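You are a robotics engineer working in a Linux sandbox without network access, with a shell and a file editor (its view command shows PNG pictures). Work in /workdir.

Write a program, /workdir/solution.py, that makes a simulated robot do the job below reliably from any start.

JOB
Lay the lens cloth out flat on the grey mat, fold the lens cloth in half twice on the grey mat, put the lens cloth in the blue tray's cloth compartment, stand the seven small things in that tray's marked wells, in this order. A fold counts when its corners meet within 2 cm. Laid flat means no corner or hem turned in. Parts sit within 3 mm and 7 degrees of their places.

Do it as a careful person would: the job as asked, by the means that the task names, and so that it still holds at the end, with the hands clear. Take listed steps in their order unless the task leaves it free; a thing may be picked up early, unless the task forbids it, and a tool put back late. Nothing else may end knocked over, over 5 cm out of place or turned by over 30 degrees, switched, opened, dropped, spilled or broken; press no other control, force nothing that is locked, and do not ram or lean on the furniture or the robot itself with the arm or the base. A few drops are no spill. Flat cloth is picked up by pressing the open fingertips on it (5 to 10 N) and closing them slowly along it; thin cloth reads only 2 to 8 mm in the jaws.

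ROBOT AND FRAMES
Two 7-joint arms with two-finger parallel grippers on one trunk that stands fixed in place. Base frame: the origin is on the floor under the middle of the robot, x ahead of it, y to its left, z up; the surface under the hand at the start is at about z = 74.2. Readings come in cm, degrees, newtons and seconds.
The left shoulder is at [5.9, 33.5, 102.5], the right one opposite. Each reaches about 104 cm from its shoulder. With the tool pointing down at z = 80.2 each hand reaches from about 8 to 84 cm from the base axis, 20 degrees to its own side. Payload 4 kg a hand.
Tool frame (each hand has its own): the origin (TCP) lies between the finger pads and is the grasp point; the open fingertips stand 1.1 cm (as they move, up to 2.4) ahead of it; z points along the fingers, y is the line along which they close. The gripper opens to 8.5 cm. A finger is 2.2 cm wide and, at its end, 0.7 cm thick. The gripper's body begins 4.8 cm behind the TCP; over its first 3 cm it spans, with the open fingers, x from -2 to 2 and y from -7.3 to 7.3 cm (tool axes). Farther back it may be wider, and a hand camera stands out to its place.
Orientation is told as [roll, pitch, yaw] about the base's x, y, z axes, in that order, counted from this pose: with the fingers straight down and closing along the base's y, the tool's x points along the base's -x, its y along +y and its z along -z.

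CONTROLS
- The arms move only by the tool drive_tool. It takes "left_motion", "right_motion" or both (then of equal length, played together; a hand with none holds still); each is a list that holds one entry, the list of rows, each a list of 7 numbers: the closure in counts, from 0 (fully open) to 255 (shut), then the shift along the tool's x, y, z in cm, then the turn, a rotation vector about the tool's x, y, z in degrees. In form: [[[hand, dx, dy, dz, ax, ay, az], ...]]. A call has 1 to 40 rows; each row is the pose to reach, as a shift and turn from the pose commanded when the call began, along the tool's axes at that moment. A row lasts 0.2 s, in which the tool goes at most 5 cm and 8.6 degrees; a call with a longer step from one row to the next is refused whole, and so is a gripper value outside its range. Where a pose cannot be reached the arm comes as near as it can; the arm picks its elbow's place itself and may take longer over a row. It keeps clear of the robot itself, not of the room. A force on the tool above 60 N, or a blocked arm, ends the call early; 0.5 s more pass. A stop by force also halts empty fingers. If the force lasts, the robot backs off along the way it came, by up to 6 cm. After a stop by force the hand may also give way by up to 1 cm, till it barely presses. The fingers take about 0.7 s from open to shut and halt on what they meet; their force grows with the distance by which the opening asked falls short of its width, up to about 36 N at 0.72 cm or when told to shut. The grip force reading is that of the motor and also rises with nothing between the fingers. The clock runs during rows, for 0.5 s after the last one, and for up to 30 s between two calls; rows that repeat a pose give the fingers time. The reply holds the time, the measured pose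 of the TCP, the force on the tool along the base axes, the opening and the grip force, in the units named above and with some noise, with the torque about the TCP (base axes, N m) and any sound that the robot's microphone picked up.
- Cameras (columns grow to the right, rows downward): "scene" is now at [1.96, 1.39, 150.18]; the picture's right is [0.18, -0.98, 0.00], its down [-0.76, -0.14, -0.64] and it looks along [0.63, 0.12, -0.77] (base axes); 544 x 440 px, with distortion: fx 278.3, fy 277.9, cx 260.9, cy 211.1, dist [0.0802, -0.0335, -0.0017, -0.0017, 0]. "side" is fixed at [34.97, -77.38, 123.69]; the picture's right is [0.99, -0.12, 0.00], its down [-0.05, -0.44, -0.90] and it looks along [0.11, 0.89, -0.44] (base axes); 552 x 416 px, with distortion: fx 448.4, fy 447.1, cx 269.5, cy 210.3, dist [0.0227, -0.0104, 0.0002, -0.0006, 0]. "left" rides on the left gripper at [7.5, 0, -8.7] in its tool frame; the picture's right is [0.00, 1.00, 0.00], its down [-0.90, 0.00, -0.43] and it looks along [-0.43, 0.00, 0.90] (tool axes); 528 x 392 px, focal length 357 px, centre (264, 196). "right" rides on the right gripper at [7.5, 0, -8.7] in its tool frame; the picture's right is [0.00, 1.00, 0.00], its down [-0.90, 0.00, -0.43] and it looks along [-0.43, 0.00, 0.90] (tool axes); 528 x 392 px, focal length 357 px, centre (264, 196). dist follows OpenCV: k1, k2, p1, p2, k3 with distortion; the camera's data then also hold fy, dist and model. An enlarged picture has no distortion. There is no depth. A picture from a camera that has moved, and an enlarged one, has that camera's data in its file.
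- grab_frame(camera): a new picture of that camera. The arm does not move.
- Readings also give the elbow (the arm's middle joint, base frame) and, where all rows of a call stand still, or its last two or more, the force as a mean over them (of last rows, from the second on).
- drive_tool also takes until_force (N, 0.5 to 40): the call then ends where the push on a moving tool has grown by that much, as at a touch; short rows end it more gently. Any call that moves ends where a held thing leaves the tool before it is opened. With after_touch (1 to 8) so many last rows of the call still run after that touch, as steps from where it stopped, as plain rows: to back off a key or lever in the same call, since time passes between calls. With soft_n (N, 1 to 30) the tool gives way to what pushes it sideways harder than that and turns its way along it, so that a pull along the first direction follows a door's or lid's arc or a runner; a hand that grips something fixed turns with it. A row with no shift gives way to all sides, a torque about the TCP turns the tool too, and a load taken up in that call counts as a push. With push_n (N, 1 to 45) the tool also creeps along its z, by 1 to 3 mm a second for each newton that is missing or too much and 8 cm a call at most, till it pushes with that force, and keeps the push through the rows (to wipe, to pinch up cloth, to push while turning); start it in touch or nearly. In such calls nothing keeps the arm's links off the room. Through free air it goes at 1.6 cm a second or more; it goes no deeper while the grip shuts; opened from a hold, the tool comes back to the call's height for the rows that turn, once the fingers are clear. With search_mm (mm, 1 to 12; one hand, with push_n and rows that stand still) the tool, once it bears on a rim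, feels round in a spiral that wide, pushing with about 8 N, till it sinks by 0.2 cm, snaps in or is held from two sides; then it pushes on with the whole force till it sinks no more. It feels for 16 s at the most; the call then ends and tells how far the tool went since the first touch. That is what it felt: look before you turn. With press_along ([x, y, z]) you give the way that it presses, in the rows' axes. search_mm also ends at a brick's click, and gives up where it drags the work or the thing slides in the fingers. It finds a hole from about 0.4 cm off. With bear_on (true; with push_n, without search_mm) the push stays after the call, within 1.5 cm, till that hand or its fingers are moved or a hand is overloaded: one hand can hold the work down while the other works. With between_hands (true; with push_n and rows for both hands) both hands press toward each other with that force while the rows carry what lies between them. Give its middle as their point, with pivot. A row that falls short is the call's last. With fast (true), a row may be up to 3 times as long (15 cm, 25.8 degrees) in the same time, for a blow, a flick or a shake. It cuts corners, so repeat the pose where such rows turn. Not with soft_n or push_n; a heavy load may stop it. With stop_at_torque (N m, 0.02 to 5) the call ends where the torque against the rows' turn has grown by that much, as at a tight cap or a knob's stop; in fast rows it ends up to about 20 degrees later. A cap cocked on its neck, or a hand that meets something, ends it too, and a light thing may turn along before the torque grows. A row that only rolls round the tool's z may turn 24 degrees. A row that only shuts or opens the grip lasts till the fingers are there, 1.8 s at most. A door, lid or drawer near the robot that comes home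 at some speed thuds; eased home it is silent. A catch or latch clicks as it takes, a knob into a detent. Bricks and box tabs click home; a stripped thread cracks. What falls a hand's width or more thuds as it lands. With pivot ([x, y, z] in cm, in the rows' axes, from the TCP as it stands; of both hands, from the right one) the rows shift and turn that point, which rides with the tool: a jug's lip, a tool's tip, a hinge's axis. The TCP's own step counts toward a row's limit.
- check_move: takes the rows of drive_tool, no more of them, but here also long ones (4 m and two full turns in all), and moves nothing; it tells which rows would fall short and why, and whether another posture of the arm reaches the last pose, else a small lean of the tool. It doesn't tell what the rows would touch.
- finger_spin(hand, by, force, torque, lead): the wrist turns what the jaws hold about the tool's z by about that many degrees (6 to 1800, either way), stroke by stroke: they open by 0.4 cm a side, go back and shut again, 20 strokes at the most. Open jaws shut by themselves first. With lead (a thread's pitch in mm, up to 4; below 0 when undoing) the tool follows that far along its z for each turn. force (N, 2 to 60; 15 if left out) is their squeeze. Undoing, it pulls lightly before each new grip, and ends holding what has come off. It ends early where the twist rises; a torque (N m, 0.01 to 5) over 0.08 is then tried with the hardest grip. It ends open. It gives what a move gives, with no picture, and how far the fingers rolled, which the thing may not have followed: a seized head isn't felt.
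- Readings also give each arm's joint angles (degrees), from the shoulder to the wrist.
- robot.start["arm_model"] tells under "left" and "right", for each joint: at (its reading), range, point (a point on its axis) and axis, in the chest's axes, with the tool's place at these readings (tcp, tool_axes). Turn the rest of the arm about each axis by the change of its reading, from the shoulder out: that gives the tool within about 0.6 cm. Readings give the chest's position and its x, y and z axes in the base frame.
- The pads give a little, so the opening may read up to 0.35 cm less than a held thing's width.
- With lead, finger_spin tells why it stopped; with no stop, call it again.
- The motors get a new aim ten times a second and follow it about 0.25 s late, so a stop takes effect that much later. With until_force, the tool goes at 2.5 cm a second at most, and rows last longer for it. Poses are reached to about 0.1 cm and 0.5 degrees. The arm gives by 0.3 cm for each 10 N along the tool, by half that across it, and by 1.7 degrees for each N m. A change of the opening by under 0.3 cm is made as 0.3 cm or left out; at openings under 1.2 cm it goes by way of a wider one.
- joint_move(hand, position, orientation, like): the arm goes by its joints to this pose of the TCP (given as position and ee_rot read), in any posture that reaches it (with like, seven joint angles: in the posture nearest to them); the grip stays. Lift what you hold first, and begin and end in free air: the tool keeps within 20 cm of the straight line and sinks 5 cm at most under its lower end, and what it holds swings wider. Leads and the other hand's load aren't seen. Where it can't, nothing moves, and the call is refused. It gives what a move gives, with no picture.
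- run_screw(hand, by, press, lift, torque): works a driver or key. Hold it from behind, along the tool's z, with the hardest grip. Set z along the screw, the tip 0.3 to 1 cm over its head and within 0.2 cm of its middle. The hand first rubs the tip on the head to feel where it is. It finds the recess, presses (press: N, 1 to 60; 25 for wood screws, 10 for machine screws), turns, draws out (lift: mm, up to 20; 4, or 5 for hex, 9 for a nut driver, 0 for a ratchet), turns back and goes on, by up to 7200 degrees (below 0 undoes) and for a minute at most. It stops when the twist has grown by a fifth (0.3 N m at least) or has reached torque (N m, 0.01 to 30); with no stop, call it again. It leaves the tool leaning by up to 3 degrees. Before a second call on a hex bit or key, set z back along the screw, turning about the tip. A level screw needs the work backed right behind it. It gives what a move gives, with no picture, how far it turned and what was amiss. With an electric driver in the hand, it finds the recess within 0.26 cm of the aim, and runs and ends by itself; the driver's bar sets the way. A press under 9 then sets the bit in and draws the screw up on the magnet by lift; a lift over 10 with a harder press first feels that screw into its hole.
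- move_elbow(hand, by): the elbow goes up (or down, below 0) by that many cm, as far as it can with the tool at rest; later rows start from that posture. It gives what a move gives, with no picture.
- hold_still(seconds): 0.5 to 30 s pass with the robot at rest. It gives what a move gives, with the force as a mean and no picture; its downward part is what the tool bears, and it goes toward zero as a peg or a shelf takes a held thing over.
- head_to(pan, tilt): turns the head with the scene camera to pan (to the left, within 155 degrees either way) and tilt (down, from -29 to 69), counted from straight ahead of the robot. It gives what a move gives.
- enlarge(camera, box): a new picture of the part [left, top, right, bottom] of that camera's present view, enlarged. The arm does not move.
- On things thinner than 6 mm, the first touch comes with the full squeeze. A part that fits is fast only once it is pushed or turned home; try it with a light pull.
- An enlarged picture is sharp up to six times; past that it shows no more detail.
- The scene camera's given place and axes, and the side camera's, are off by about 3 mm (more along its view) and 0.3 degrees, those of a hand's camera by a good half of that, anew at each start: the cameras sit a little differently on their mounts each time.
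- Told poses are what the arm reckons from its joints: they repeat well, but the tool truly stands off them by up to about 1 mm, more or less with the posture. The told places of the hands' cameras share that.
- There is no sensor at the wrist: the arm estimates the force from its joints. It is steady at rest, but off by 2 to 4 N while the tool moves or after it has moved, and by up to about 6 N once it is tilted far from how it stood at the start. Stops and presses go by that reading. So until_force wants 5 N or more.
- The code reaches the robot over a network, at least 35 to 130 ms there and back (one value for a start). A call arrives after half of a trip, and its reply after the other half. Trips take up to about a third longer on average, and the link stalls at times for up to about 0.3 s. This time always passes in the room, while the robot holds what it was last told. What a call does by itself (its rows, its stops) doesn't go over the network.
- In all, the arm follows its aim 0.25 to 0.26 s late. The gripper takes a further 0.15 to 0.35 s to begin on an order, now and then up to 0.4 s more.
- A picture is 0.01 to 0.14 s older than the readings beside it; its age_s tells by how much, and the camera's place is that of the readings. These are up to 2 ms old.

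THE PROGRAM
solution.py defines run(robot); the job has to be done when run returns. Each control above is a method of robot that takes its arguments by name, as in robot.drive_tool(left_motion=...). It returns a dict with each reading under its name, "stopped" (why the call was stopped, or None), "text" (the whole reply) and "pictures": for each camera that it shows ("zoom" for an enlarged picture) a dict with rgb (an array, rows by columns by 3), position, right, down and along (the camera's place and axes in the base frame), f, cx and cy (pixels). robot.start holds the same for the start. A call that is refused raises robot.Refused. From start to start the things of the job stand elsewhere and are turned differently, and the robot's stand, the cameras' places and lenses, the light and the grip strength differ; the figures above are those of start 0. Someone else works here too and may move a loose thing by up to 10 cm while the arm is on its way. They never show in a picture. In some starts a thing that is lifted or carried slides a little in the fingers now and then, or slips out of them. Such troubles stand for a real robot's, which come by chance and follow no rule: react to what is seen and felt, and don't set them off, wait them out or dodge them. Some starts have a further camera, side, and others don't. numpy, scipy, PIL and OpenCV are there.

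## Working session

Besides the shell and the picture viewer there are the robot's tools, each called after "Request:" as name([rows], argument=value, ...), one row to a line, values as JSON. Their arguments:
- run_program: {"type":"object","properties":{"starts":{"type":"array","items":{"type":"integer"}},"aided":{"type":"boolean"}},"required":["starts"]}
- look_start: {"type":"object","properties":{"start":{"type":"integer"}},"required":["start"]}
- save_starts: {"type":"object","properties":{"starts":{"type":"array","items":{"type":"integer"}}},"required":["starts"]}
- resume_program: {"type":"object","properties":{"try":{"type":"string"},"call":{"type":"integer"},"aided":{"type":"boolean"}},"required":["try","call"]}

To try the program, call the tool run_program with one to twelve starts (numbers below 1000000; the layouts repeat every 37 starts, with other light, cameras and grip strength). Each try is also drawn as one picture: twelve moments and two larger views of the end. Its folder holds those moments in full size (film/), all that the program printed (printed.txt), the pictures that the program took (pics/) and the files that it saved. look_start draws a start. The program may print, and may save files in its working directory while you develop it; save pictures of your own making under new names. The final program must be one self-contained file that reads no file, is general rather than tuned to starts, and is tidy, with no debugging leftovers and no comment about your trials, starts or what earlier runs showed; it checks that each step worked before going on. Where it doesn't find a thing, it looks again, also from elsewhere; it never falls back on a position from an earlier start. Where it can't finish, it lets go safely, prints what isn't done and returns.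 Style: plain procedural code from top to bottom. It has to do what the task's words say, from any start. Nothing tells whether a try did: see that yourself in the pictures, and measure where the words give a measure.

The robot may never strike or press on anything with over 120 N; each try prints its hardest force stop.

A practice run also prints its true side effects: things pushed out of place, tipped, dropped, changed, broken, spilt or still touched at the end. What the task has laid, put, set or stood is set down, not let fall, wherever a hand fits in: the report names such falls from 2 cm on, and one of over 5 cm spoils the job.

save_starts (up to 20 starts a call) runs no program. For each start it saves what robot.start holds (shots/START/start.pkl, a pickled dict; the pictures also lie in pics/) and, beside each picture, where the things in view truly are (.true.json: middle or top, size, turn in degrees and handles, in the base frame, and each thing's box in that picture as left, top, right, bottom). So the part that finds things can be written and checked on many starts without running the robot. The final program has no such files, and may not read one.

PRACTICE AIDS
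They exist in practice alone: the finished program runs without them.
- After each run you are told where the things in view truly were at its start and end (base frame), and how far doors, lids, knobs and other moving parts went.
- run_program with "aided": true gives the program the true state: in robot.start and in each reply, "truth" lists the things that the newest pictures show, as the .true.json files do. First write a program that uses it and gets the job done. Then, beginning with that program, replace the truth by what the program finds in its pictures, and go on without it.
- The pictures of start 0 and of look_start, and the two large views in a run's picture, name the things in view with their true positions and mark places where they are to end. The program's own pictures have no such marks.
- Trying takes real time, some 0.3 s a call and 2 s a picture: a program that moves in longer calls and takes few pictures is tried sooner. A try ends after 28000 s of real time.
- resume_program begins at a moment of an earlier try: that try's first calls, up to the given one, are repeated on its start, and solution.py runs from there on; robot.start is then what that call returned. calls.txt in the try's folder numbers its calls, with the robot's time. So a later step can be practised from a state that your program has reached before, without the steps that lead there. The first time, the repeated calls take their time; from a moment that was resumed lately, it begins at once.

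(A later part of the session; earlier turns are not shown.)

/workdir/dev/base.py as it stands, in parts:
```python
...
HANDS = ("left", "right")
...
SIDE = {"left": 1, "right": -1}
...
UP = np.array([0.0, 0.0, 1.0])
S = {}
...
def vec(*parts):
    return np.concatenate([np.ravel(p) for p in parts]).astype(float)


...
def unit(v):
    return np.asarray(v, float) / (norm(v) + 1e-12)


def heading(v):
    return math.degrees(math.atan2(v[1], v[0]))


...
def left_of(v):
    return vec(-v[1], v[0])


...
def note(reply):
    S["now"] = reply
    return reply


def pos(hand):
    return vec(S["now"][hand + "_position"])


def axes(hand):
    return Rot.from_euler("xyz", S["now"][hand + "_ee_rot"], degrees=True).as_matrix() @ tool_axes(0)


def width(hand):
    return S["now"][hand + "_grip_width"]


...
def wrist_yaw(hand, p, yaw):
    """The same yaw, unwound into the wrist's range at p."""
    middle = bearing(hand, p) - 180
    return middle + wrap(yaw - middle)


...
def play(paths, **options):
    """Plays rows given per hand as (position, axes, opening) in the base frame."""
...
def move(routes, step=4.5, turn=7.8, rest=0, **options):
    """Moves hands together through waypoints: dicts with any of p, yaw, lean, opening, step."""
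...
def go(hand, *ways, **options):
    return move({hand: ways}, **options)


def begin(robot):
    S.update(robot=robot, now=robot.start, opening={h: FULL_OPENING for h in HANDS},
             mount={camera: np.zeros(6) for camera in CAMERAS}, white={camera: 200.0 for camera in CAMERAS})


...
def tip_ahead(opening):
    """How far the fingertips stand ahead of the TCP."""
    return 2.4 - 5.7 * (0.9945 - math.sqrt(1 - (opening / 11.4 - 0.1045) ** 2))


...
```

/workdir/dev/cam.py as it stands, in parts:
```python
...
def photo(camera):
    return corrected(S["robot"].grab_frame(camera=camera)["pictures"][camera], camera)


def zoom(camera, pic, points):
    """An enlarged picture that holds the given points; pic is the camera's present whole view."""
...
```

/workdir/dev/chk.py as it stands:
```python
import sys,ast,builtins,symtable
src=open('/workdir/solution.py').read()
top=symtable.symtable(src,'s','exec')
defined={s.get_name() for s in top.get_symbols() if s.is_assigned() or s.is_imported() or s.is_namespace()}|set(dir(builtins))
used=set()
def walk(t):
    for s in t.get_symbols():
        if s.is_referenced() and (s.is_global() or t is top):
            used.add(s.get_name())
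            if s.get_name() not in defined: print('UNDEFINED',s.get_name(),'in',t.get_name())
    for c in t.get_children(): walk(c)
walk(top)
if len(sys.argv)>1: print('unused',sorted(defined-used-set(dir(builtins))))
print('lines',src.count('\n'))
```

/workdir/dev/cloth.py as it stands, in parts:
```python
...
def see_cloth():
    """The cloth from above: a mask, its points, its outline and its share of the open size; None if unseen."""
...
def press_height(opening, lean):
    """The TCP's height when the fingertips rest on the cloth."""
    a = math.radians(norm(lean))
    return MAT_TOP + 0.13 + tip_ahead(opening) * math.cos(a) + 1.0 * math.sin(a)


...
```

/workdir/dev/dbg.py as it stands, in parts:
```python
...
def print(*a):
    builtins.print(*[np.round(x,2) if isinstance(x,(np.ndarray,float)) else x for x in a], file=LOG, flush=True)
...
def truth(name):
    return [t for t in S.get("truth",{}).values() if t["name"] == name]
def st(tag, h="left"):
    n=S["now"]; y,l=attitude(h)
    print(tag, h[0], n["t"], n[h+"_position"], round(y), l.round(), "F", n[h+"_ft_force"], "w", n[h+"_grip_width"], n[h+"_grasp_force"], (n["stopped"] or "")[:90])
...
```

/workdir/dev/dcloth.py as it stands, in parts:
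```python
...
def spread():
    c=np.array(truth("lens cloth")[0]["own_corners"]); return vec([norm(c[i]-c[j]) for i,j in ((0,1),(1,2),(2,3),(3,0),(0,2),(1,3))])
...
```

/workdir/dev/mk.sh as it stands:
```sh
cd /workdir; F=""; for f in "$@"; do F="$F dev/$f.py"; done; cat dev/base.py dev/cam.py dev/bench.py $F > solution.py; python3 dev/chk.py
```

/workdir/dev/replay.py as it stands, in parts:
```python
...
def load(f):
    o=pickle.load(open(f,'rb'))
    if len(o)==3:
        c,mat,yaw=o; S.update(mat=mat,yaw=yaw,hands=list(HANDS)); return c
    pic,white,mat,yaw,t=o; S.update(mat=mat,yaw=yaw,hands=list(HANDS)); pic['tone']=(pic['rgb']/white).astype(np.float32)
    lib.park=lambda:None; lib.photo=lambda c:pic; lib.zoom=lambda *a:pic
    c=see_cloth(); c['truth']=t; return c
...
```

View /workdir/start0/pics/000_scene.png

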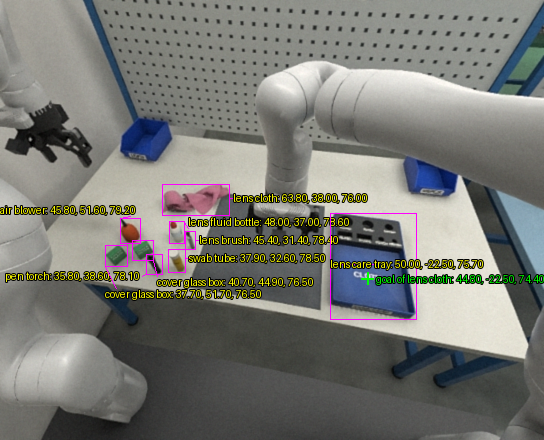

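```bash
cd /workdir; cat runs/024_start27/log.txt 2>/dev/null || cat runs/024_start27/printed.txt | head -30; python3 - <<'E'
import pickle,glob
o=pickle.load(open(sorted(glob.glob('runs/027_start3/c*.pkl'))[-1],'rb')); print(o[1:])
o=pickle.load(open(sorted(glob.glob('runs/027_start28/c*.pkl'))[-1],'rb')); print(o[1:4])
E
tail -12 runs/027_start3/log.txt; tail -5 runs/027_start3/calls.txt | cut -c1-200; cat runs/016_start27/log.txt | head -30
```

```text
   cloth [[44.0, -19.0, 74.9], [44.9, 10.6, 74.3], [45.1, 11.3, 74.3], [43.9, -18.3, 74.3]] 0.5
touch r 211.8 [40.73, -3.88, 76.1] -180 [-0. -0.] F [-0.8, 0.2, 2.8] w 6.0 0.0 stopped in row 3 (right hand): the force on the tool changed by as much as was asked; the  rt 0
push 8 r 213.5 [40.72, -3.86, 76.08] -180 [ 0. -0.] F [-0.6, 0.7, 7.3] w 6.04 0.8  rt 2
push 20 r 215.7 [40.74, -3.71, 76.12] -180 [-0. -0.] F [-4.5, -0.6, 23.8] w 5.88 8.1  rt 4
push 40 r 218.7 [40.71, -3.64, 76.01] -180 [ 0. -0.] F [-7.4, -3.2, 41.2] w 6.2 14.6  rt 8
touch r 221.1 [42.55, -4.13, 76.11] -180 [-0. -0.] F [-0.4, 0.4, 2.8] w 6.0 0.1 stopped in row 5 (right hand): the force on the tool changed by as much as was asked; the  rt 13
push 8 r 222.9 [42.55, -4.05, 76.08] -180 [-0. -0.] F [-1.9, -0.5, 8.2] w 6.04 1.8  rt 16
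push 20 r 225.2 [42.56, -3.87, 76.18] -180 [-0.  0.] F [-3.3, -0.6, 16.9] w 5.6 4.4  rt 24
push 40 r 228.3 [42.55, -3.75, 75.88] -180 [-0. -1.] F [-6.8, -1.6, 35.7] w 6.56 13.3  rt 35
pinch r 229.8 [42.57, -3.81, 76.21] -180 [ 0. -0.] F [-9.5, -5.1, 49.8] w 5.48 24.7  rt 40
   cloth [[44.0, -19.0, 74.9], [44.9, 10.6, 74.3], [45.1, 11.3, 74.4], [43.9, -18.3, 74.3]] 0.5
up r 231.0 [42.51, -4.1, 77.5] -181 [-0. -0.] F [-0.9, 1.3, 0.6] w 0.0 3.9 stopped in row 4 (right hand): the held thing left the tool; the commanded pose is now the rt 45
   cloth [[44.0, -19.0, 74.9], [44.9, 10.6, 74.3], [45.1, 11.3, 74.4], [43.9, -18.3, 74.3]] 0.5
   cloth [[44.0, -19.0, 74.9], [44.9, 10.6, 74.3], [45.1, 11.3, 74.4], [43.9, -18.3, 74.3]] 0.5
(array([268.56796875, 279.13625   , 269.30102539]), array([51.54328941, -5.46276837]), np.float64(0.023632450491378916), [{'name': 'lens cloth', 'centre': [44.6, -5.4, 74.4], 'corners': [[51.6, -20.1, 74.3], [51.1, 9.5, 75.6], [36.9, 9.3, 75.3], [37.0, -20.2, 75.2]], 'top_z': 75.6, 'own_corners': [[51.3, -20.3, 74.3], [51.6, -20.1, 74.3], [51.1, 9.5, 75.6], [50.9, 9.1, 75.1]], 'lies_open': 0.51}])
(array([197.58      , 199.20390625, 192.31484375]), array([46.41418751,  4.41339149]), np.float64(-0.13571432502923644))
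   pinch right [  2.27 -14.7 ] -267 [-0.  0.] cost 0 w 0.2 err 0.29
   lay [0.2, 0.2] 25.97
   two: -3.11 -1 18
#77 t=180 rt=939 see 4 share 0.87 size [28.14 29.54] gaps [0.8  0.53 0.92 1.26] 0.89 [[-17.0, -14.3], [7.3, -14.2], [6.4, 14.6], [-20.5, 14.3]]
   drag [[6.6, 13.6], [6.1, -13.0]] [[7.1, -0.2], [6.6, -1.1]]
#86 t=197 rt=1010 see 5 share 0.98 size [29.89 29.86] gaps [0.26 0.68 0.44 0.62] 0.98 [[-16.6, -14.5], [13.0, -15.0], [13.2, 14.4], [-16.1, 14.5]]
#86 t=197 rt=1010 FLAT True
   pinch left [-1.23 12.73] -91 [-0. -0.] cost 0 w 0.24 err 0.02
   pinch right [ -1.76 -13.12] -271 [0. 0.] cost 0 w 0.24 err 0.03
   lay [0.24, 0.24] 25.83
#100 t=227 rt=1183 see 6 share 0.49 size [14.8 29.8] gaps [0.   0.45 0.4  0.57] 0.51 [[-0.2, -14.8], [0.1, -14.6], [-0.4, 15.0], [-0.6, 14.6]]
#100 t=227 rt=1183 late
96 222.1 s drive_tool
97 223.7 s drive_tool
98 227.2 s drive_tool
99 227.3 s grab_frame
100 227.4 s enlarge
   cloth [[38.3, -19.7, 74.6], [37.9, 10.1, 74.3], [67.7, 10.7, 74.3], [67.6, -18.8, 74.3]] 1.0
pinch l 190.0 [65.15, 9.22, 76.69] -90 [-0. -0.] F [-4.2, -0.2, 8.4] w 0.28 7.7  rt 0
pinch r 190.0 [65.06, -17.55, 76.73] -270 [-0.  0.] F [-3.4, 1.2, 8.6] w 0.24 5.4  rt 0
   cloth [[39.6, -19.5, 74.6], [39.6, 10.3, 74.3], [66.2, 10.6, 74.2], [66.3, -18.8, 74.3]] 0.94
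apex l 193.0 [54.88, 9.26, 86.1] -90 [ 0. -0.] F [-0.7, -2.2, 1.2] w 0.24 5.7  rt 11
apex r 193.0 [54.75, -17.94, 86.31] -270 [-0.  0.] F [-1.3, 1.2, 0.3] w 0.24 4.3  rt 11
   cloth [[39.6, -19.5, 74.7], [39.7, 10.3, 74.3], [55.5, 10.5, 82.3], [55.6, -19.2, 82.5]] 0.56
   cloth [[39.6, -19.5, 74.7], [39.7, 10.3, 74.3], [45.5, 10.2, 74.5], [45.6, -19.5, 74.5]] 0.5
   cloth [[39.6, -19.5, 74.7], [39.7, 10.3, 74.3], [45.1, 10.1, 74.6], [45.6, -19.3, 74.9]] 0.5
   cloth [[39.6, -19.5, 74.7], [39.7, 10.3, 74.3], [45.1, 10.1, 74.6], [45.6, -19.3, 74.9]] 0.5
   cloth [[39.6, -19.5, 74.7], [39.7, 10.3, 74.3], [45.1, 10.1, 74.6], [45.6, -19.3, 74.9]] 0.5
   cloth [[39.6, -19.5, 74.7], [39.7, 10.3, 74.3], [45.1, 10.1, 74.6], [45.6, -19.3, 74.9]] 0.5
```

```bash
cd /workdir; ls runs/027_start3 runs/027_start3/pics | head -30; ls shots/3/pics shots/28/pics | grep png; cat > dev/rs.py <<'E'

KNOWN={3:((51.543,-5.463),0.024,(268.6,279.1,269.3)),28:((46.414,4.413),-0.136,(197.6,199.2,192.3))}
def restore(robot,k):
    begin(robot); m,y,w=KNOWN[k]
    S.update(mat=vec(m),yaw=y,hands=list(HANDS)); S["white"]["scene"]=vec(w)
    note(S["robot"].hold_still(seconds=0.5))
    S["opening"]={h:width(h) for h in HANDS}; S["scene"]=photo("scene")
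    S["mount"]["side"]=np.zeros(6); S["white"]["side"]=200.0
    try: S["side"]=photo("side")
    except Exception as e: S["side"]=None
def shot(cam,c,r,tag=""):
    base=S.get(cam) if cam in ("scene","side") else photo(cam)
    if base is None: return
    p=zoom(cam,base,[vec(c)+r*d for d in np.r_[np.eye(3),-np.eye(3)]])
    im=np.ascontiguousarray(p["rgb"][...,::-1]); S["j"]=S.get("j",0)+1
    cv2.putText(im,"%d %s"%(S["j"],tag),(5,25),0,0.9,(0,255,255),2); cv2.imwrite("s%02d.png"%S["j"],im)
def tc(): return np.array(truth("lens cloth")[0]["own_corners"])
E
cat > dev/ss.py <<'E'
import sys,glob,numpy as np,cv2
run=sys.argv[1]; w=int(sys.argv[2]) if len(sys.argv)>2 else 260; sl=sys.argv[3] if len(sys.argv)>3 else ':'; n=int(sys.argv[4]) if len(sys.argv)>4 else 1560//w
fs=eval('sorted(sum([glob.glob(f"/workdir/runs/{r}*/s[0-9]*.png") for r in run.split(",")],[]))['+sl+']')
h=int(w*0.78); ims=[cv2.resize(cv2.imread(f),(w,h),interpolation=cv2.INTER_AREA) for f in fs]
n=min(n,len(ims)); ims+=[np.zeros((h,w,3),np.uint8)]*(-len(ims)%n)
cv2.imwrite('/tmp/a.png',np.vstack([np.hstack(ims[i:i+n]) for i in range(0,len(ims),n)]))
E
cat > dev/e20.py <<'E'
def run(robot):
    restore(robot,3); h="right"
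    c=tc()[:,:2].mean(0); xy=c+vec(-2.0,0)
    for op,f,n in ((6,8,20),(8.4,8,28),(6,20,20),(8.4,20,1),(6,3,20),(4,14,12),(6,14,1)):
        yaw=-180
        go(h,dict(p=vec(xy,max(pos(h)[2],82)),yaw=yaw,lean=(0,0),opening=op),dict(p=vec(xy,78.5)),dict(p=vec(xy,press_height(op,(0,0))+0.15),step=1))
        gs=[op]*5+(list(np.linspace(op,0,n+1)[1:]) if n>1 else [0])+([0]*3 if n>1 else [])
        play({h:[(pos(h),axes(h),g) for g in gs]},push_n=f); st("pinch %s"%((op,f,n),),h)
        go(h,dict(p=pos(h)+3*UP,step=1.5),rest=2); st("  up",h); shot("side" if S["side"] else "scene",vec(xy,77),9,str((op,f,n))); print(tc().tolist())
        go(h,dict(p=vec(xy,76.9),step=1.5))
        play({h:[(vec(xy,76.8+tip_ahead(g)-2.4),axes(h),g) for g in list(np.linspace(0,op,8)[1:])+[op]*3]})
        go(h,dict(p=vec(xy,82)))
    c=see_cloth()
E
sh dev/mk.sh cloth fold dbg dcloth tobs rs e20
```

```text
runs/027_start3:
c01.pkl
c02.pkl
c03.pkl
c04.pkl
c05.pkl
c06.pkl
calls.txt
film
film.png
log.txt
pics
printed.txt
solution.py
v01.png
v02.png
v03.png
v04.png
v05.png
v06.png

runs/027_start3/pics:
000_left.json
000_left.png
000_right.json
000_right.png
000_scene.json
000_scene.png
000_side.json
000_side.png
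000_left.png
000_right.png
000_scene.png
000_side.png
000_left.png
000_right.png
000_scene.png
000_side.png
lines 932
```

Request:
resume_program(try="027_start3", call=100, aided=true)

```text
start 3: the program ran to its end; ended at 349 s after 56 calls; force stops 0; side effects: none; picture: runs/028_start3/film.png
truly, at the start (base frame, cm): lens cloth middle [67.0, 28.2, 75.9], its own corners [[61.4, 36.9, 74.1], [68.5, 30.5, 74.1], [72.9, 15.4, 74.1], [63.7, 25.0, 76.2]], 20% lying open; grey mat top [51.5, -5.5, 74.2], turned -90.0 degrees; blue tray's cloth compartment top [44.8, -37.5, 74.4], turned -90.0 degrees; air blower middle [49.9, 32.1, 79.2], turned -85.0 degrees; lens fluid bottle middle [42.6, 27.9, 78.6], turned -23.0 degrees; swab tube middle [37.2, 18.6, 78.5], turned -102.0 degrees; pen torch middle [35.2, 23.0, 78.1], turned -118.0 degrees; lens brush middle [44.2, 23.0, 78.4], turned -74.0 degrees; cover glass box middle [48.1, 17.1, 76.5], turned -14.0 degrees; cover glass box middle [37.0, 38.6, 76.5], turned 97.0 degrees
truly, at the end (base frame, cm): lens cloth middle [45.6, -6.4, 74.8], its own corners [[51.3, -20.3, 74.3], [53.1, -13.3, 74.3], [55.1, -3.4, 76.6], [50.9, 9.1, 75.1]], 44% lying open; grey mat top [51.5, -5.5, 74.2], turned -90.0 degrees; blue tray's cloth compartment top [44.8, -37.5, 74.4], turned -90.0 degrees; air blower middle [49.9, 32.1, 79.2], turned -85.0 degrees; lens fluid bottle middle [42.6, 27.9, 78.6], turned -23.0 degrees; swab tube middle [37.2, 18.6, 78.5], turned -102.0 degrees; pen torch middle [35.2, 23.0, 78.1], turned -118.0 degrees; lens brush middle [44.2, 23.0, 78.4], turned -74.0 degrees; cover glass box middle [48.1, 17.1, 76.5], turned -14.0 degrees; cover glass box middle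 [37.0, 38.6, 76.5], turned 97.0 degrees; lens care tray middle [50.0, -37.5, 75.7], turned -90.0 degrees
```

```bash
cd /workdir; cut -c1-150 runs/028_start3/log.txt; python3 dev/ss.py 028 380 : 4
```

```text
pinch (6, 8, 20) r 240.3 [49.43, -5.35, 76.77] -180 [0. 0.] F [-0.1, -0.2, 8.0] w 0.24 22.1 
  up r 241.7 [49.28, -5.41, 79.22] -180 [0. 0.] F [-0.6, 0.7, -0.8] w 0.24 22.1 
[[51.3, -20.3, 74.3], [53.5, -16.1, 74.3], [54.4, 4.9, 74.8], [51.1, 9.1, 74.8]]
pinch (8.4, 8, 28) r 262.2 [49.35, -5.19, 76.76] -180 [0. 0.] F [-1.3, 1.4, 8.0] w 0.24 7.4 
  up r 263.6 [49.27, -5.41, 79.29] -180 [-0. -0.] F [-1.7, -0.6, -2.1] w 0.24 7.3 
[[51.3, -20.3, 74.3], [53.7, -11.0, 74.3], [54.1, 2.1, 74.3], [50.9, 9.1, 75.1]]
    #19 drive_tool stopped in row 22 (right hand): the held thing left the tool; the commanded pose is now the measured one
pinch (6, 20, 20) r 280.2 [49.59, -5.47, 76.74] -180 [1. 0.] F [-2.4, -2.7, 21.0] w 0.29 22.3 
  up r 281.6 [49.25, -5.47, 78.64] -180 [0. 0.] F [-1.1, 0.7, 0.6] w 0.29 22.1 
[[51.3, -20.3, 74.3], [53.7, -15.3, 74.3], [55.9, -2.0, 74.5], [50.9, 9.1, 75.1]]
pinch (8.4, 20, 1) r 292.0 [49.72, -5.22, 76.35] -180 [ 1. -0.] F [-4.6, -2.8, 32.9] w 5.37 13.4 
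  up r 293.4 [49.38, -5.28, 77.75] -180 [0. 0.] F [0.8, 0.5, 1.0] w 0.64 9.9 
[[51.3, -20.3, 74.3], [54.5, -10.9, 74.3], [53.2, -1.8, 76.6], [50.9, 9.1, 75.1]]
pinch (6, 3, 20) r 307.6 [49.31, -5.25, 77.53] -180 [0. 0.] F [-1.0, 2.3, 4.6] w 0.33 22.2 
  up r 309.0 [49.24, -5.51, 80.15] -180 [ 0. -0.] F [-0.7, -0.1, -1.4] w 0.33 21.8 
[[51.3, -20.3, 74.3], [54.0, -13.8, 74.3], [53.1, -2.2, 79.3], [50.9, 9.1, 75.1]]
pinch (4, 14, 12) r 326.3 [49.47, -5.54, 76.78] -180 [ 0. -0.] F [-0.9, -1.3, 14.2] w 0.35 5.0 
  up r 327.6 [49.29, -5.46, 79.0] -180 [0. 0.] F [-0.6, 0.6, -1.7] w 0.33 5.2 
[[51.3, -20.3, 74.3], [53.9, -14.4, 74.3], [54.4, -2.3, 77.4], [50.9, 9.1, 75.1]]
pinch (6, 14, 1) r 338.7 [49.56, -5.51, 76.92] -180 [0. 0.] F [0.1, -2.7, 12.9] w 0.33 21.6 
  up r 340.1 [49.27, -5.45, 79.2] -180 [-0.  0.] F [-0.6, 0.3, -1.6] w 0.29 22.1 
[[51.3, -20.3, 74.3], [53.8, -10.6, 74.3], [53.8, -3.0, 79.3], [50.9, 9.1, 75.1]]
#56 t=349 rt=720 see 1 share 0.42 size [18.6 29.4] gaps [4.84 4.92 2.01 5.14] 0.44 [[-0.2, -14.8], [1.6, -7.8], [3.6, 2.1], [-0.6, 14.6]]
```

View /tmp/a.png

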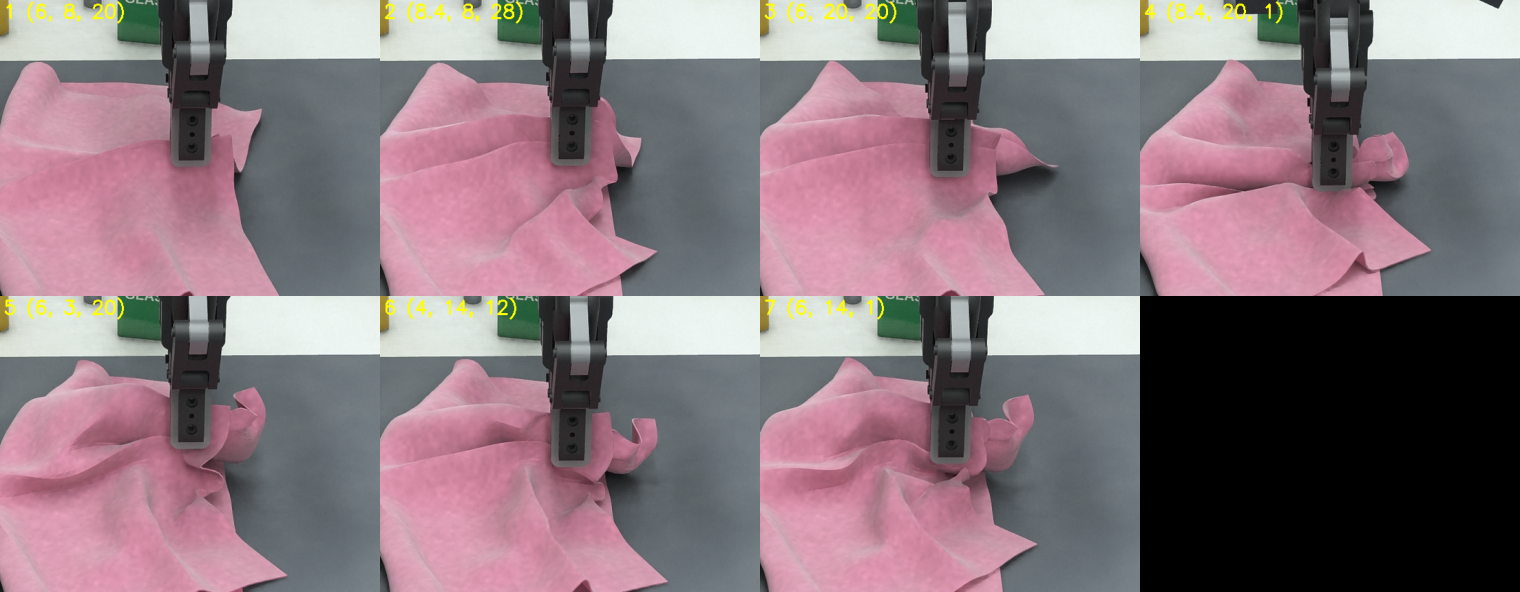

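```bash
cd /workdir; cat > dev/e21.py <<'E'
def run(robot):
    restore(robot,3)
    c=tc()[:,:2]; edge=(c[0]+c[3])/2; out=unit(left_of(c[0]-c[3])); spine=edge-14.6*out
    far,near="right","left"; op=6
    leans={near:12*out,far:-12*out}
    yaw={h:wrist_yaw(h,edge,heading(leans[h])) for h in HANDS}
    # push the top layer back
    p=edge-5.2*out
    go(far,dict(p=vec(p,90),yaw=yaw[far],lean=leans[far],opening=op),dict(p=vec(p,77.2)))
    go(far,dict(p=pos(far)-2*UP,step=0.5),until_force=5); st("touch",far)
    go(far,dict(p=pos(far)-0.1*UP),dict(p=pos(far)+vec(-1.6*out,-0.1),step=0.5),rest=1); st("drag",far)
    go(far,dict(p=pos(far)+3*UP),dict(p=vec(edge-1.25*out,79)),rest=2); shot("side",vec(edge-4*out,75),9,"pushed"); shot(far,vec(edge-2*out,74.3),6,"pushed"); print(tc().tolist())
    spots={near:spine+1.3*out,far:edge-1.25*out}
    go(near,dict(p=vec(spots[near]-6*out,96),yaw=yaw[near],lean=leans[near],opening=op),dict(p=vec(spots[near],78.5)))
    move({h:[dict(p=vec(spots[h],press_height(op,leans[h])+0.1),step=1)] for h in HANDS})
    play({h:[(pos(h),axes(h),g) for g in (op,op,op,op,0)] for h in HANDS},push_n=8); st("pinch",near); st("pinch",far)
    move({h:[dict(p=vec(spots[h],80),step=1.5)] for h in HANDS},rest=1); shot("side",vec(edge-7*out,77),11,"up3"); print(tc().tolist())
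    move({h:[dict(p=vec(spots[h],91),step=1.5)] for h in HANDS},rest=2); shot("side",vec(edge-7*out,82),12,"up"); print(tc().tolist()); st("up",near); st("up",far)
    way=-left_of(out)
    move({h:[dict(p=vec(spots[h]+s*way,z),step=2) for s,z in ((-10,91),(-7.5,87.7),(-1.5,82.7),(3.5,78.7),(9.5,77.4))] for h in HANDS})
    shot("side",vec(edge-7*out+5*way,76),11,"laid")
    move({h:[dict(opening=4)] for h in HANDS},rest=3)
    move({h:[dict(p=pos(h)+vec(-leans[h]/3,10))] for h in HANDS})
    c=see_cloth(); shot("side",vec(c["middle"],75),11,"done"); shot("scene",vec(c["middle"],75),11,"done"); print(tc().tolist(),spread())
E
sh dev/mk.sh cloth fold dbg dcloth tobs rs e21
```

```text
lines 943
```

Request:
resume_program(try="027_start3", call=100, aided=true)

```text
start 3: the program ran to its end; ended at 281 s after 26 calls; force stops 0; side effects: none; picture: runs/029_start3/film.png
truly, at the start (base frame, cm): lens cloth middle [67.0, 28.2, 75.9], its own corners [[61.4, 36.9, 74.1], [68.5, 30.5, 74.1], [72.9, 15.4, 74.1], [63.7, 25.0, 76.2]], 20% lying open; grey mat top [51.5, -5.5, 74.2], turned -90.0 degrees; blue tray's cloth compartment top [44.8, -37.5, 74.4], turned -90.0 degrees; air blower middle [49.9, 32.1, 79.2], turned -85.0 degrees; lens fluid bottle middle [42.6, 27.9, 78.6], turned -23.0 degrees; swab tube middle [37.2, 18.6, 78.5], turned -102.0 degrees; pen torch middle [35.2, 23.0, 78.1], turned -118.0 degrees; lens brush middle [44.2, 23.0, 78.4], turned -74.0 degrees; cover glass box middle [48.1, 17.1, 76.5], turned -14.0 degrees; cover glass box middle [37.0, 38.6, 76.5], turned 97.0 degrees
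truly, at the end (base frame, cm): lens cloth middle [43.7, -9.6, 74.7], its own corners [[49.5, -2.3, 74.3], [49.5, -4.0, 74.3], [50.9, -3.3, 75.8], [50.7, -1.7, 75.1]], 27% lying open; grey mat top [51.5, -5.5, 74.2], turned -90.0 degrees; blue tray's cloth compartment top [44.8, -37.5, 74.4], turned -90.0 degrees; air blower middle [49.9, 32.1, 79.2], turned -85.0 degrees; lens fluid bottle middle [42.6, 27.9, 78.6], turned -23.0 degrees; swab tube middle [37.2, 18.6, 78.5], turned -102.0 degrees; pen torch middle [35.2, 23.0, 78.1], turned -118.0 degrees; lens brush middle [44.2, 23.0, 78.4], turned -74.0 degrees; cover glass box middle [48.1, 17.1, 76.5], turned -14.0 degrees; cover glass box middle [37.0, 38.6, 76.5], turned 97.0 degrees; lens care tray middle [50.0, -37.5, 75.7], turned -90.0 degrees
```

```bash
cd /workdir; cut -c1-170 runs/029_start3/log.txt; python3 dev/ss.py 029 380 : 4
```

```text
touch r 234.0 [45.91, -5.64, 76.4] -179 [-12.  -0.] F [-0.2, -0.6, -0.7] w 6.05 0.7 stopped in row 3 (right hand): the force on the tool changed by as much as was asked; 
drag r 235.8 [44.4, -5.71, 76.39] -179 [-12.  -0.] F [-0.9, 1.1, 1.0] w 6.05 0.1 
[[51.3, -20.3, 74.3], [51.0, -19.4, 74.4], [50.6, 8.9, 75.4], [50.9, 9.1, 75.2]]
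pinch l 258.1 [37.94, -6.0, 76.91] -351 [12. -0.] F [1.5, -1.0, 8.4] w 0.64 11.8 
pinch r 258.1 [50.02, -5.26, 76.93] -179 [-11.   0.] F [0.1, 2.7, 7.9] w 0.59 8.3 
[[50.1, -18.1, 74.3], [49.8, -16.5, 74.4], [51.6, 5.1, 75.6], [51.1, 6.8, 75.0]]
[[49.7, -7.3, 75.2], [49.1, -6.9, 77.0], [50.9, -3.7, 76.9], [50.8, -6.0, 75.0]]
up l 262.3 [37.91, -5.74, 91.0] -351 [12.  0.] F [0.3, 0.1, 0.2] w 0.2 21.6 
up r 262.3 [49.82, -5.6, 91.03] -179 [-12.  -0.] F [-1.7, 0.0, -0.5] w 0.4 21.8 
#24 t=280 rt=255 see 1 share 0.26 size [16.2 15.8] gaps [0.72 2.6  2.   1.26] 0.27 [[-2.0, 3.2], [-2.0, 1.5], [-0.6, 2.2], [-0.8, 3.8]]
[[49.5, -2.3, 74.3], [49.5, -4.0, 74.3], [50.9, -3.3, 75.8], [50.7, -1.7, 75.1]] [1.7  2.17 1.76 1.56 2.28 2.71]
```

View /tmp/a.png

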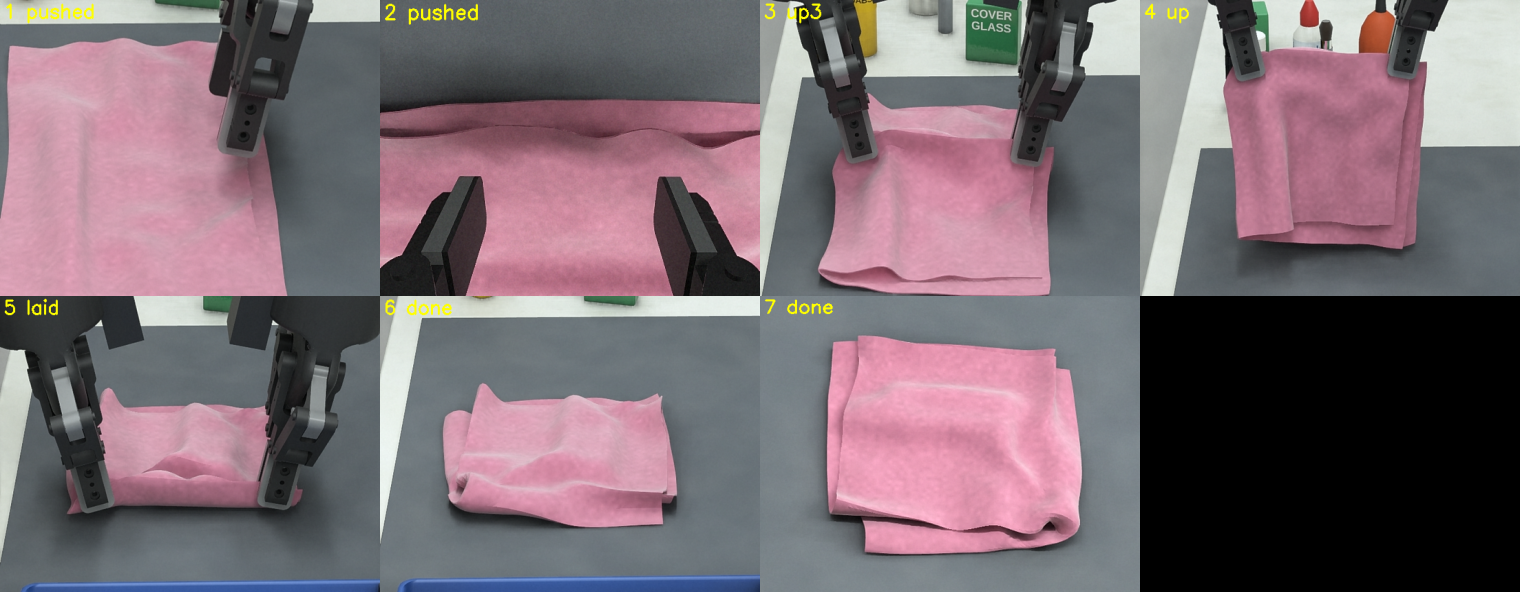

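```bash
cd /workdir; cat > dev/e22.py <<'E'
import os
def variant():
    m=re.search(r"runs/(\d+)",os.getcwd()); print("cwd",os.getcwd(),os.getpid()); return int(m.group(1)) if m else 0
def run(robot):
    restore(robot,3); V=variant()%2
    c=tc()[:,:2]; edge=(c[0]+c[3])/2; out=unit(left_of(c[0]-c[3])); spine=edge-14.6*out
    far,near="right","left"; op=6
    yaw={h:wrist_yaw(h,edge,heading(out*SIDE[h])) for h in HANDS}
    lean0=(0*out,-20*out)[V]; inset=(-0.1,1.15)[V]
    p=edge-5.0*out
    go(far,dict(p=vec(p,90),yaw=yaw[far],lean=lean0,opening=op),dict(p=vec(p,77.4)))
    go(far,dict(p=pos(far)-2*UP,step=0.5),until_force=5); st("touch",far)
    go(far,dict(p=pos(far)-0.1*UP),dict(p=pos(far)+vec(-1.8*out,-0.1),step=0.5),rest=1)
    spots={near:spine+2.0*out,far:edge-inset*out}
    go(far,dict(p=pos(far)+2*UP),dict(p=vec(spots[far],78)),dict(p=vec(spots[far],press_height(op,lean0)+0.15),step=1),rest=1); shot(far,vec(edge-1*out,74.3),5,"pushed")
    play({far:[(pos(far),axes(far),g) for g in (op,op,op,op,0)]},push_n=8); st("pinch",far)
    go(far,dict(p=vec(spots[far],81),lean=-12*out,step=1.5),rest=2); st("up",far); shot("side",vec(edge-7*out,77),11,"up4"); shot("scene",vec(edge-7*out,77),11,"up4"); print(tc().tolist())
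    go(near,dict(p=vec(spots[near]-6*out,96),yaw=yaw[near],lean=14*out,opening=op),dict(p=vec(spots[near],79)),dict(p=vec(spots[near],press_height(op,14*out)+0.2),step=1))
    play({near:[(pos(near),axes(near),g) for g in (op,op,op,op,0)]},push_n=8); st("pinch",near)
    move({h:[dict(p=vec(spots[h],81),step=1.5)] for h in HANDS},rest=1); shot("side",vec(edge-7*out,77),11,"both"); print(tc().tolist())
    move({h:[dict(p=vec(spots[h],91),step=1.5)] for h in HANDS},rest=2); shot("side",vec(edge-7*out,82),12,"up"); print(tc().tolist()); st("up",near); st("up",far)
    way=-left_of(out)
    move({h:[dict(p=vec(spots[h]+s*way,z),step=2) for s,z in ((-10,91),(-7.5,87.7),(-1.5,82.7),(3.5,78.7),(9.5,77.4))] for h in HANDS})
    move({h:[dict(opening=4)] for h in HANDS},rest=3)
    move({h:[dict(p=pos(h)+vec(-SIDE[h]*4*out,10))] for h in HANDS})
    c=see_cloth(); shot("side",vec(c["middle"],75),11,"done"); shot("scene",vec(c["middle"],75),11,"done"); print(tc().tolist(),spread())
E
sh dev/mk.sh cloth fold dbg dcloth tobs rs e22
```

```text
lines 945
```

Request:
resume_program(try="027_start3", call=100, aided=true)

```text
start 3: the program ran to its end; ended at 285 s after 28 calls; force stops 0; side effects: none; picture: runs/030_start3/film.png
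truly, at the start (base frame, cm): lens cloth middle [67.0, 28.2, 75.9], its own corners [[61.4, 36.9, 74.1], [68.5, 30.5, 74.1], [72.9, 15.4, 74.1], [63.7, 25.0, 76.2]], 20% lying open; grey mat top [51.5, -5.5, 74.2], turned -90.0 degrees; blue tray's cloth compartment top [44.8, -37.5, 74.4], turned -90.0 degrees; air blower middle [49.9, 32.1, 79.2], turned -85.0 degrees; lens fluid bottle middle [42.6, 27.9, 78.6], turned -23.0 degrees; swab tube middle [37.2, 18.6, 78.5], turned -102.0 degrees; pen torch middle [35.2, 23.0, 78.1], turned -118.0 degrees; lens brush middle [44.2, 23.0, 78.4], turned -74.0 degrees; cover glass box middle [48.1, 17.1, 76.5], turned -14.0 degrees; cover glass box middle [37.0, 38.6, 76.5], turned 97.0 degrees
truly, at the end (base frame, cm): lens cloth middle [43.9, -10.3, 75.1], its own corners [[50.8, -3.0, 74.3], [49.4, -6.2, 74.2], [50.8, -3.2, 75.6], [49.8, -2.2, 74.8]], 25% lying open; grey mat top [51.5, -5.5, 74.2], turned -90.0 degrees; blue tray's cloth compartment top [44.8, -37.5, 74.4], turned -90.0 degrees; air blower middle [49.9, 32.1, 79.2], turned -85.0 degrees; lens fluid bottle middle [42.6, 27.9, 78.6], turned -23.0 degrees; swab tube middle [37.2, 18.6, 78.5], turned -102.0 degrees; pen torch middle [35.2, 23.0, 78.1], turned -118.0 degrees; lens brush middle [44.2, 23.0, 78.4], turned -74.0 degrees; cover glass box middle [48.1, 17.1, 76.5], turned -14.0 degrees; cover glass box middle [37.0, 38.6, 76.5], turned 97.0 degrees; lens care tray middle [50.0, -37.5, 75.7], turned -90.0 degrees
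```

Request:
resume_program(try="027_start3", call=100, aided=true)

```text
start 3: the program ran to its end; ended at 282 s after 28 calls; force stops 0; side effects: none; picture: runs/031_start3/film.png
truly, at the start (base frame, cm): lens cloth middle [67.0, 28.2, 75.9], its own corners [[61.4, 36.9, 74.1], [68.5, 30.5, 74.1], [72.9, 15.4, 74.1], [63.7, 25.0, 76.2]], 20% lying open; grey mat top [51.5, -5.5, 74.2], turned -90.0 degrees; blue tray's cloth compartment top [44.8, -37.5, 74.4], turned -90.0 degrees; air blower middle [49.9, 32.1, 79.2], turned -85.0 degrees; lens fluid bottle middle [42.6, 27.9, 78.6], turned -23.0 degrees; swab tube middle [37.2, 18.6, 78.5], turned -102.0 degrees; pen torch middle [35.2, 23.0, 78.1], turned -118.0 degrees; lens brush middle [44.2, 23.0, 78.4], turned -74.0 degrees; cover glass box middle [48.1, 17.1, 76.5], turned -14.0 degrees; cover glass box middle [37.0, 38.6, 76.5], turned 97.0 degrees
truly, at the end (base frame, cm): lens cloth middle [44.2, -10.6, 75.0], its own corners [[50.1, -2.2, 74.3], [50.4, -6.4, 74.3], [49.8, -3.3, 75.6], [49.4, -2.0, 75.2]], 24% lying open; grey mat top [51.5, -5.5, 74.2], turned -90.0 degrees; blue tray's cloth compartment top [44.8, -37.5, 74.4], turned -90.0 degrees; air blower middle [49.9, 32.1, 79.2], turned -85.0 degrees; lens fluid bottle middle [42.6, 27.9, 78.6], turned -23.0 degrees; swab tube middle [37.2, 18.6, 78.5], turned -102.0 degrees; pen torch middle [35.2, 23.0, 78.1], turned -118.0 degrees; lens brush middle [44.2, 23.0, 78.4], turned -74.0 degrees; cover glass box middle [48.1, 17.1, 76.5], turned -14.0 degrees; cover glass box middle [37.0, 38.6, 76.5], turned 97.0 degrees; lens care tray middle [50.0, -37.5, 75.7], turned -90.0 degrees
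```

```bash
cd /workdir; cut -c1-170 runs/03[01]_start3/log.txt; python3 dev/ss.py 030,031 300 : 7
```

```text
cwd /workdir/runs/030_start3 5003
touch r 234.7 [46.19, -5.83, 76.23] -179 [0. 0.] F [-1.8, -0.7, -0.4] w 6.05 0.9 stopped in row 4 (right hand): the force on the tool changed by as much as was asked; the
pinch r 245.0 [51.28, -4.99, 76.79] -179 [1. 1.] F [-0.4, 6.2, 7.7] w 0.44 5.0 
up r 246.6 [51.15, -6.14, 80.39] -179 [-13.  -1.] F [-1.6, 1.0, -0.7] w 0.2 22.0 
[[52.8, -18.1, 74.3], [52.0, -17.5, 74.4], [52.9, 4.1, 75.9], [52.8, 5.6, 75.0]]
pinch l 260.2 [38.66, -6.24, 76.93] -360 [14. -1.] F [2.1, -2.2, 9.7] w 0.29 21.8 
[[51.2, -16.6, 74.3], [50.3, -15.6, 74.4], [51.9, 3.7, 75.6], [51.6, 5.0, 75.1]]
[[50.3, -7.4, 75.9], [49.2, -6.9, 77.2], [49.1, -2.9, 77.4], [49.3, -5.2, 75.5]]
up l 264.3 [38.51, -5.77, 90.97] -360 [14.  0.] F [-0.5, 0.5, 0.9] w 0.24 21.6 
up r 264.3 [51.16, -5.6, 91.09] -179 [-13.  -1.] F [-1.5, -0.1, -2.6] w 0.2 22.0 
#26 t=284 rt=330 see 1 share 0.23 size [14.2 15.6] gaps [1.   1.   1.26 0.8 ] 0.25 [[-0.7, 2.5], [-2.1, -0.7], [-0.7, 2.3], [-1.7, 3.3]]
[[50.8, -3.0, 74.3], [49.4, -6.2, 74.2], [50.8, -3.2, 75.6], [49.8, -2.2, 74.8]] [3.49 3.59 1.62 1.37 1.32 4.06]
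cwd /workdir/runs/031_start3 5023
touch r 234.0 [46.15, -5.68, 76.48] -179 [-20.  -0.] F [-0.2, -0.1, -1.1] w 6.05 0.6 stopped in row 4 (right hand): the force on the tool changed by as much as was asked;
pinch r 242.1 [49.98, -5.48, 76.99] -179 [-20.  -0.] F [-2.3, 2.0, 9.4] w 0.4 21.8 
up r 243.7 [49.85, -5.75, 80.33] -179 [-12.  -0.] F [-1.5, 0.0, -1.0] w 0.35 21.9 
[[54.3, -16.2, 74.3], [53.9, -15.2, 74.6], [53.3, 4.5, 75.6], [52.6, 6.5, 74.8]]
pinch l 258.4 [38.74, -5.59, 76.87] -359 [14.  0.] F [-0.1, 3.3, 9.7] w 0.33 22.5 
[[53.0, -15.7, 74.3], [52.5, -14.4, 74.4], [51.0, 3.6, 75.6], [50.5, 5.6, 75.1]]
[[50.4, -7.0, 75.3], [49.3, -6.7, 76.5], [48.5, -1.5, 77.4], [49.1, -2.9, 75.5]]
up l 262.3 [38.48, -5.78, 90.95] -359 [14.  0.] F [-0.3, 0.0, 0.3] w 0.33 21.8 
up r 262.3 [49.92, -5.57, 90.97] -179 [-12.  -0.] F [-1.4, -0.1, -0.7] w 0.35 21.9 
#26 t=282 rt=357 see 1 share 0.22 size [14.67 14.9 ] gaps [0.62 1.5  1.9  1.14] 0.24 [[-1.4, 3.3], [-1.1, -0.9], [-1.7, 2.2], [-2.1, 3.5]]
[[50.1, -2.2, 74.3], [50.4, -6.4, 74.3], [49.8, -3.3, 75.6], [49.4, -2.0, 75.2]] [4.21 3.41 1.42 1.16 1.73 4.6 ]
```

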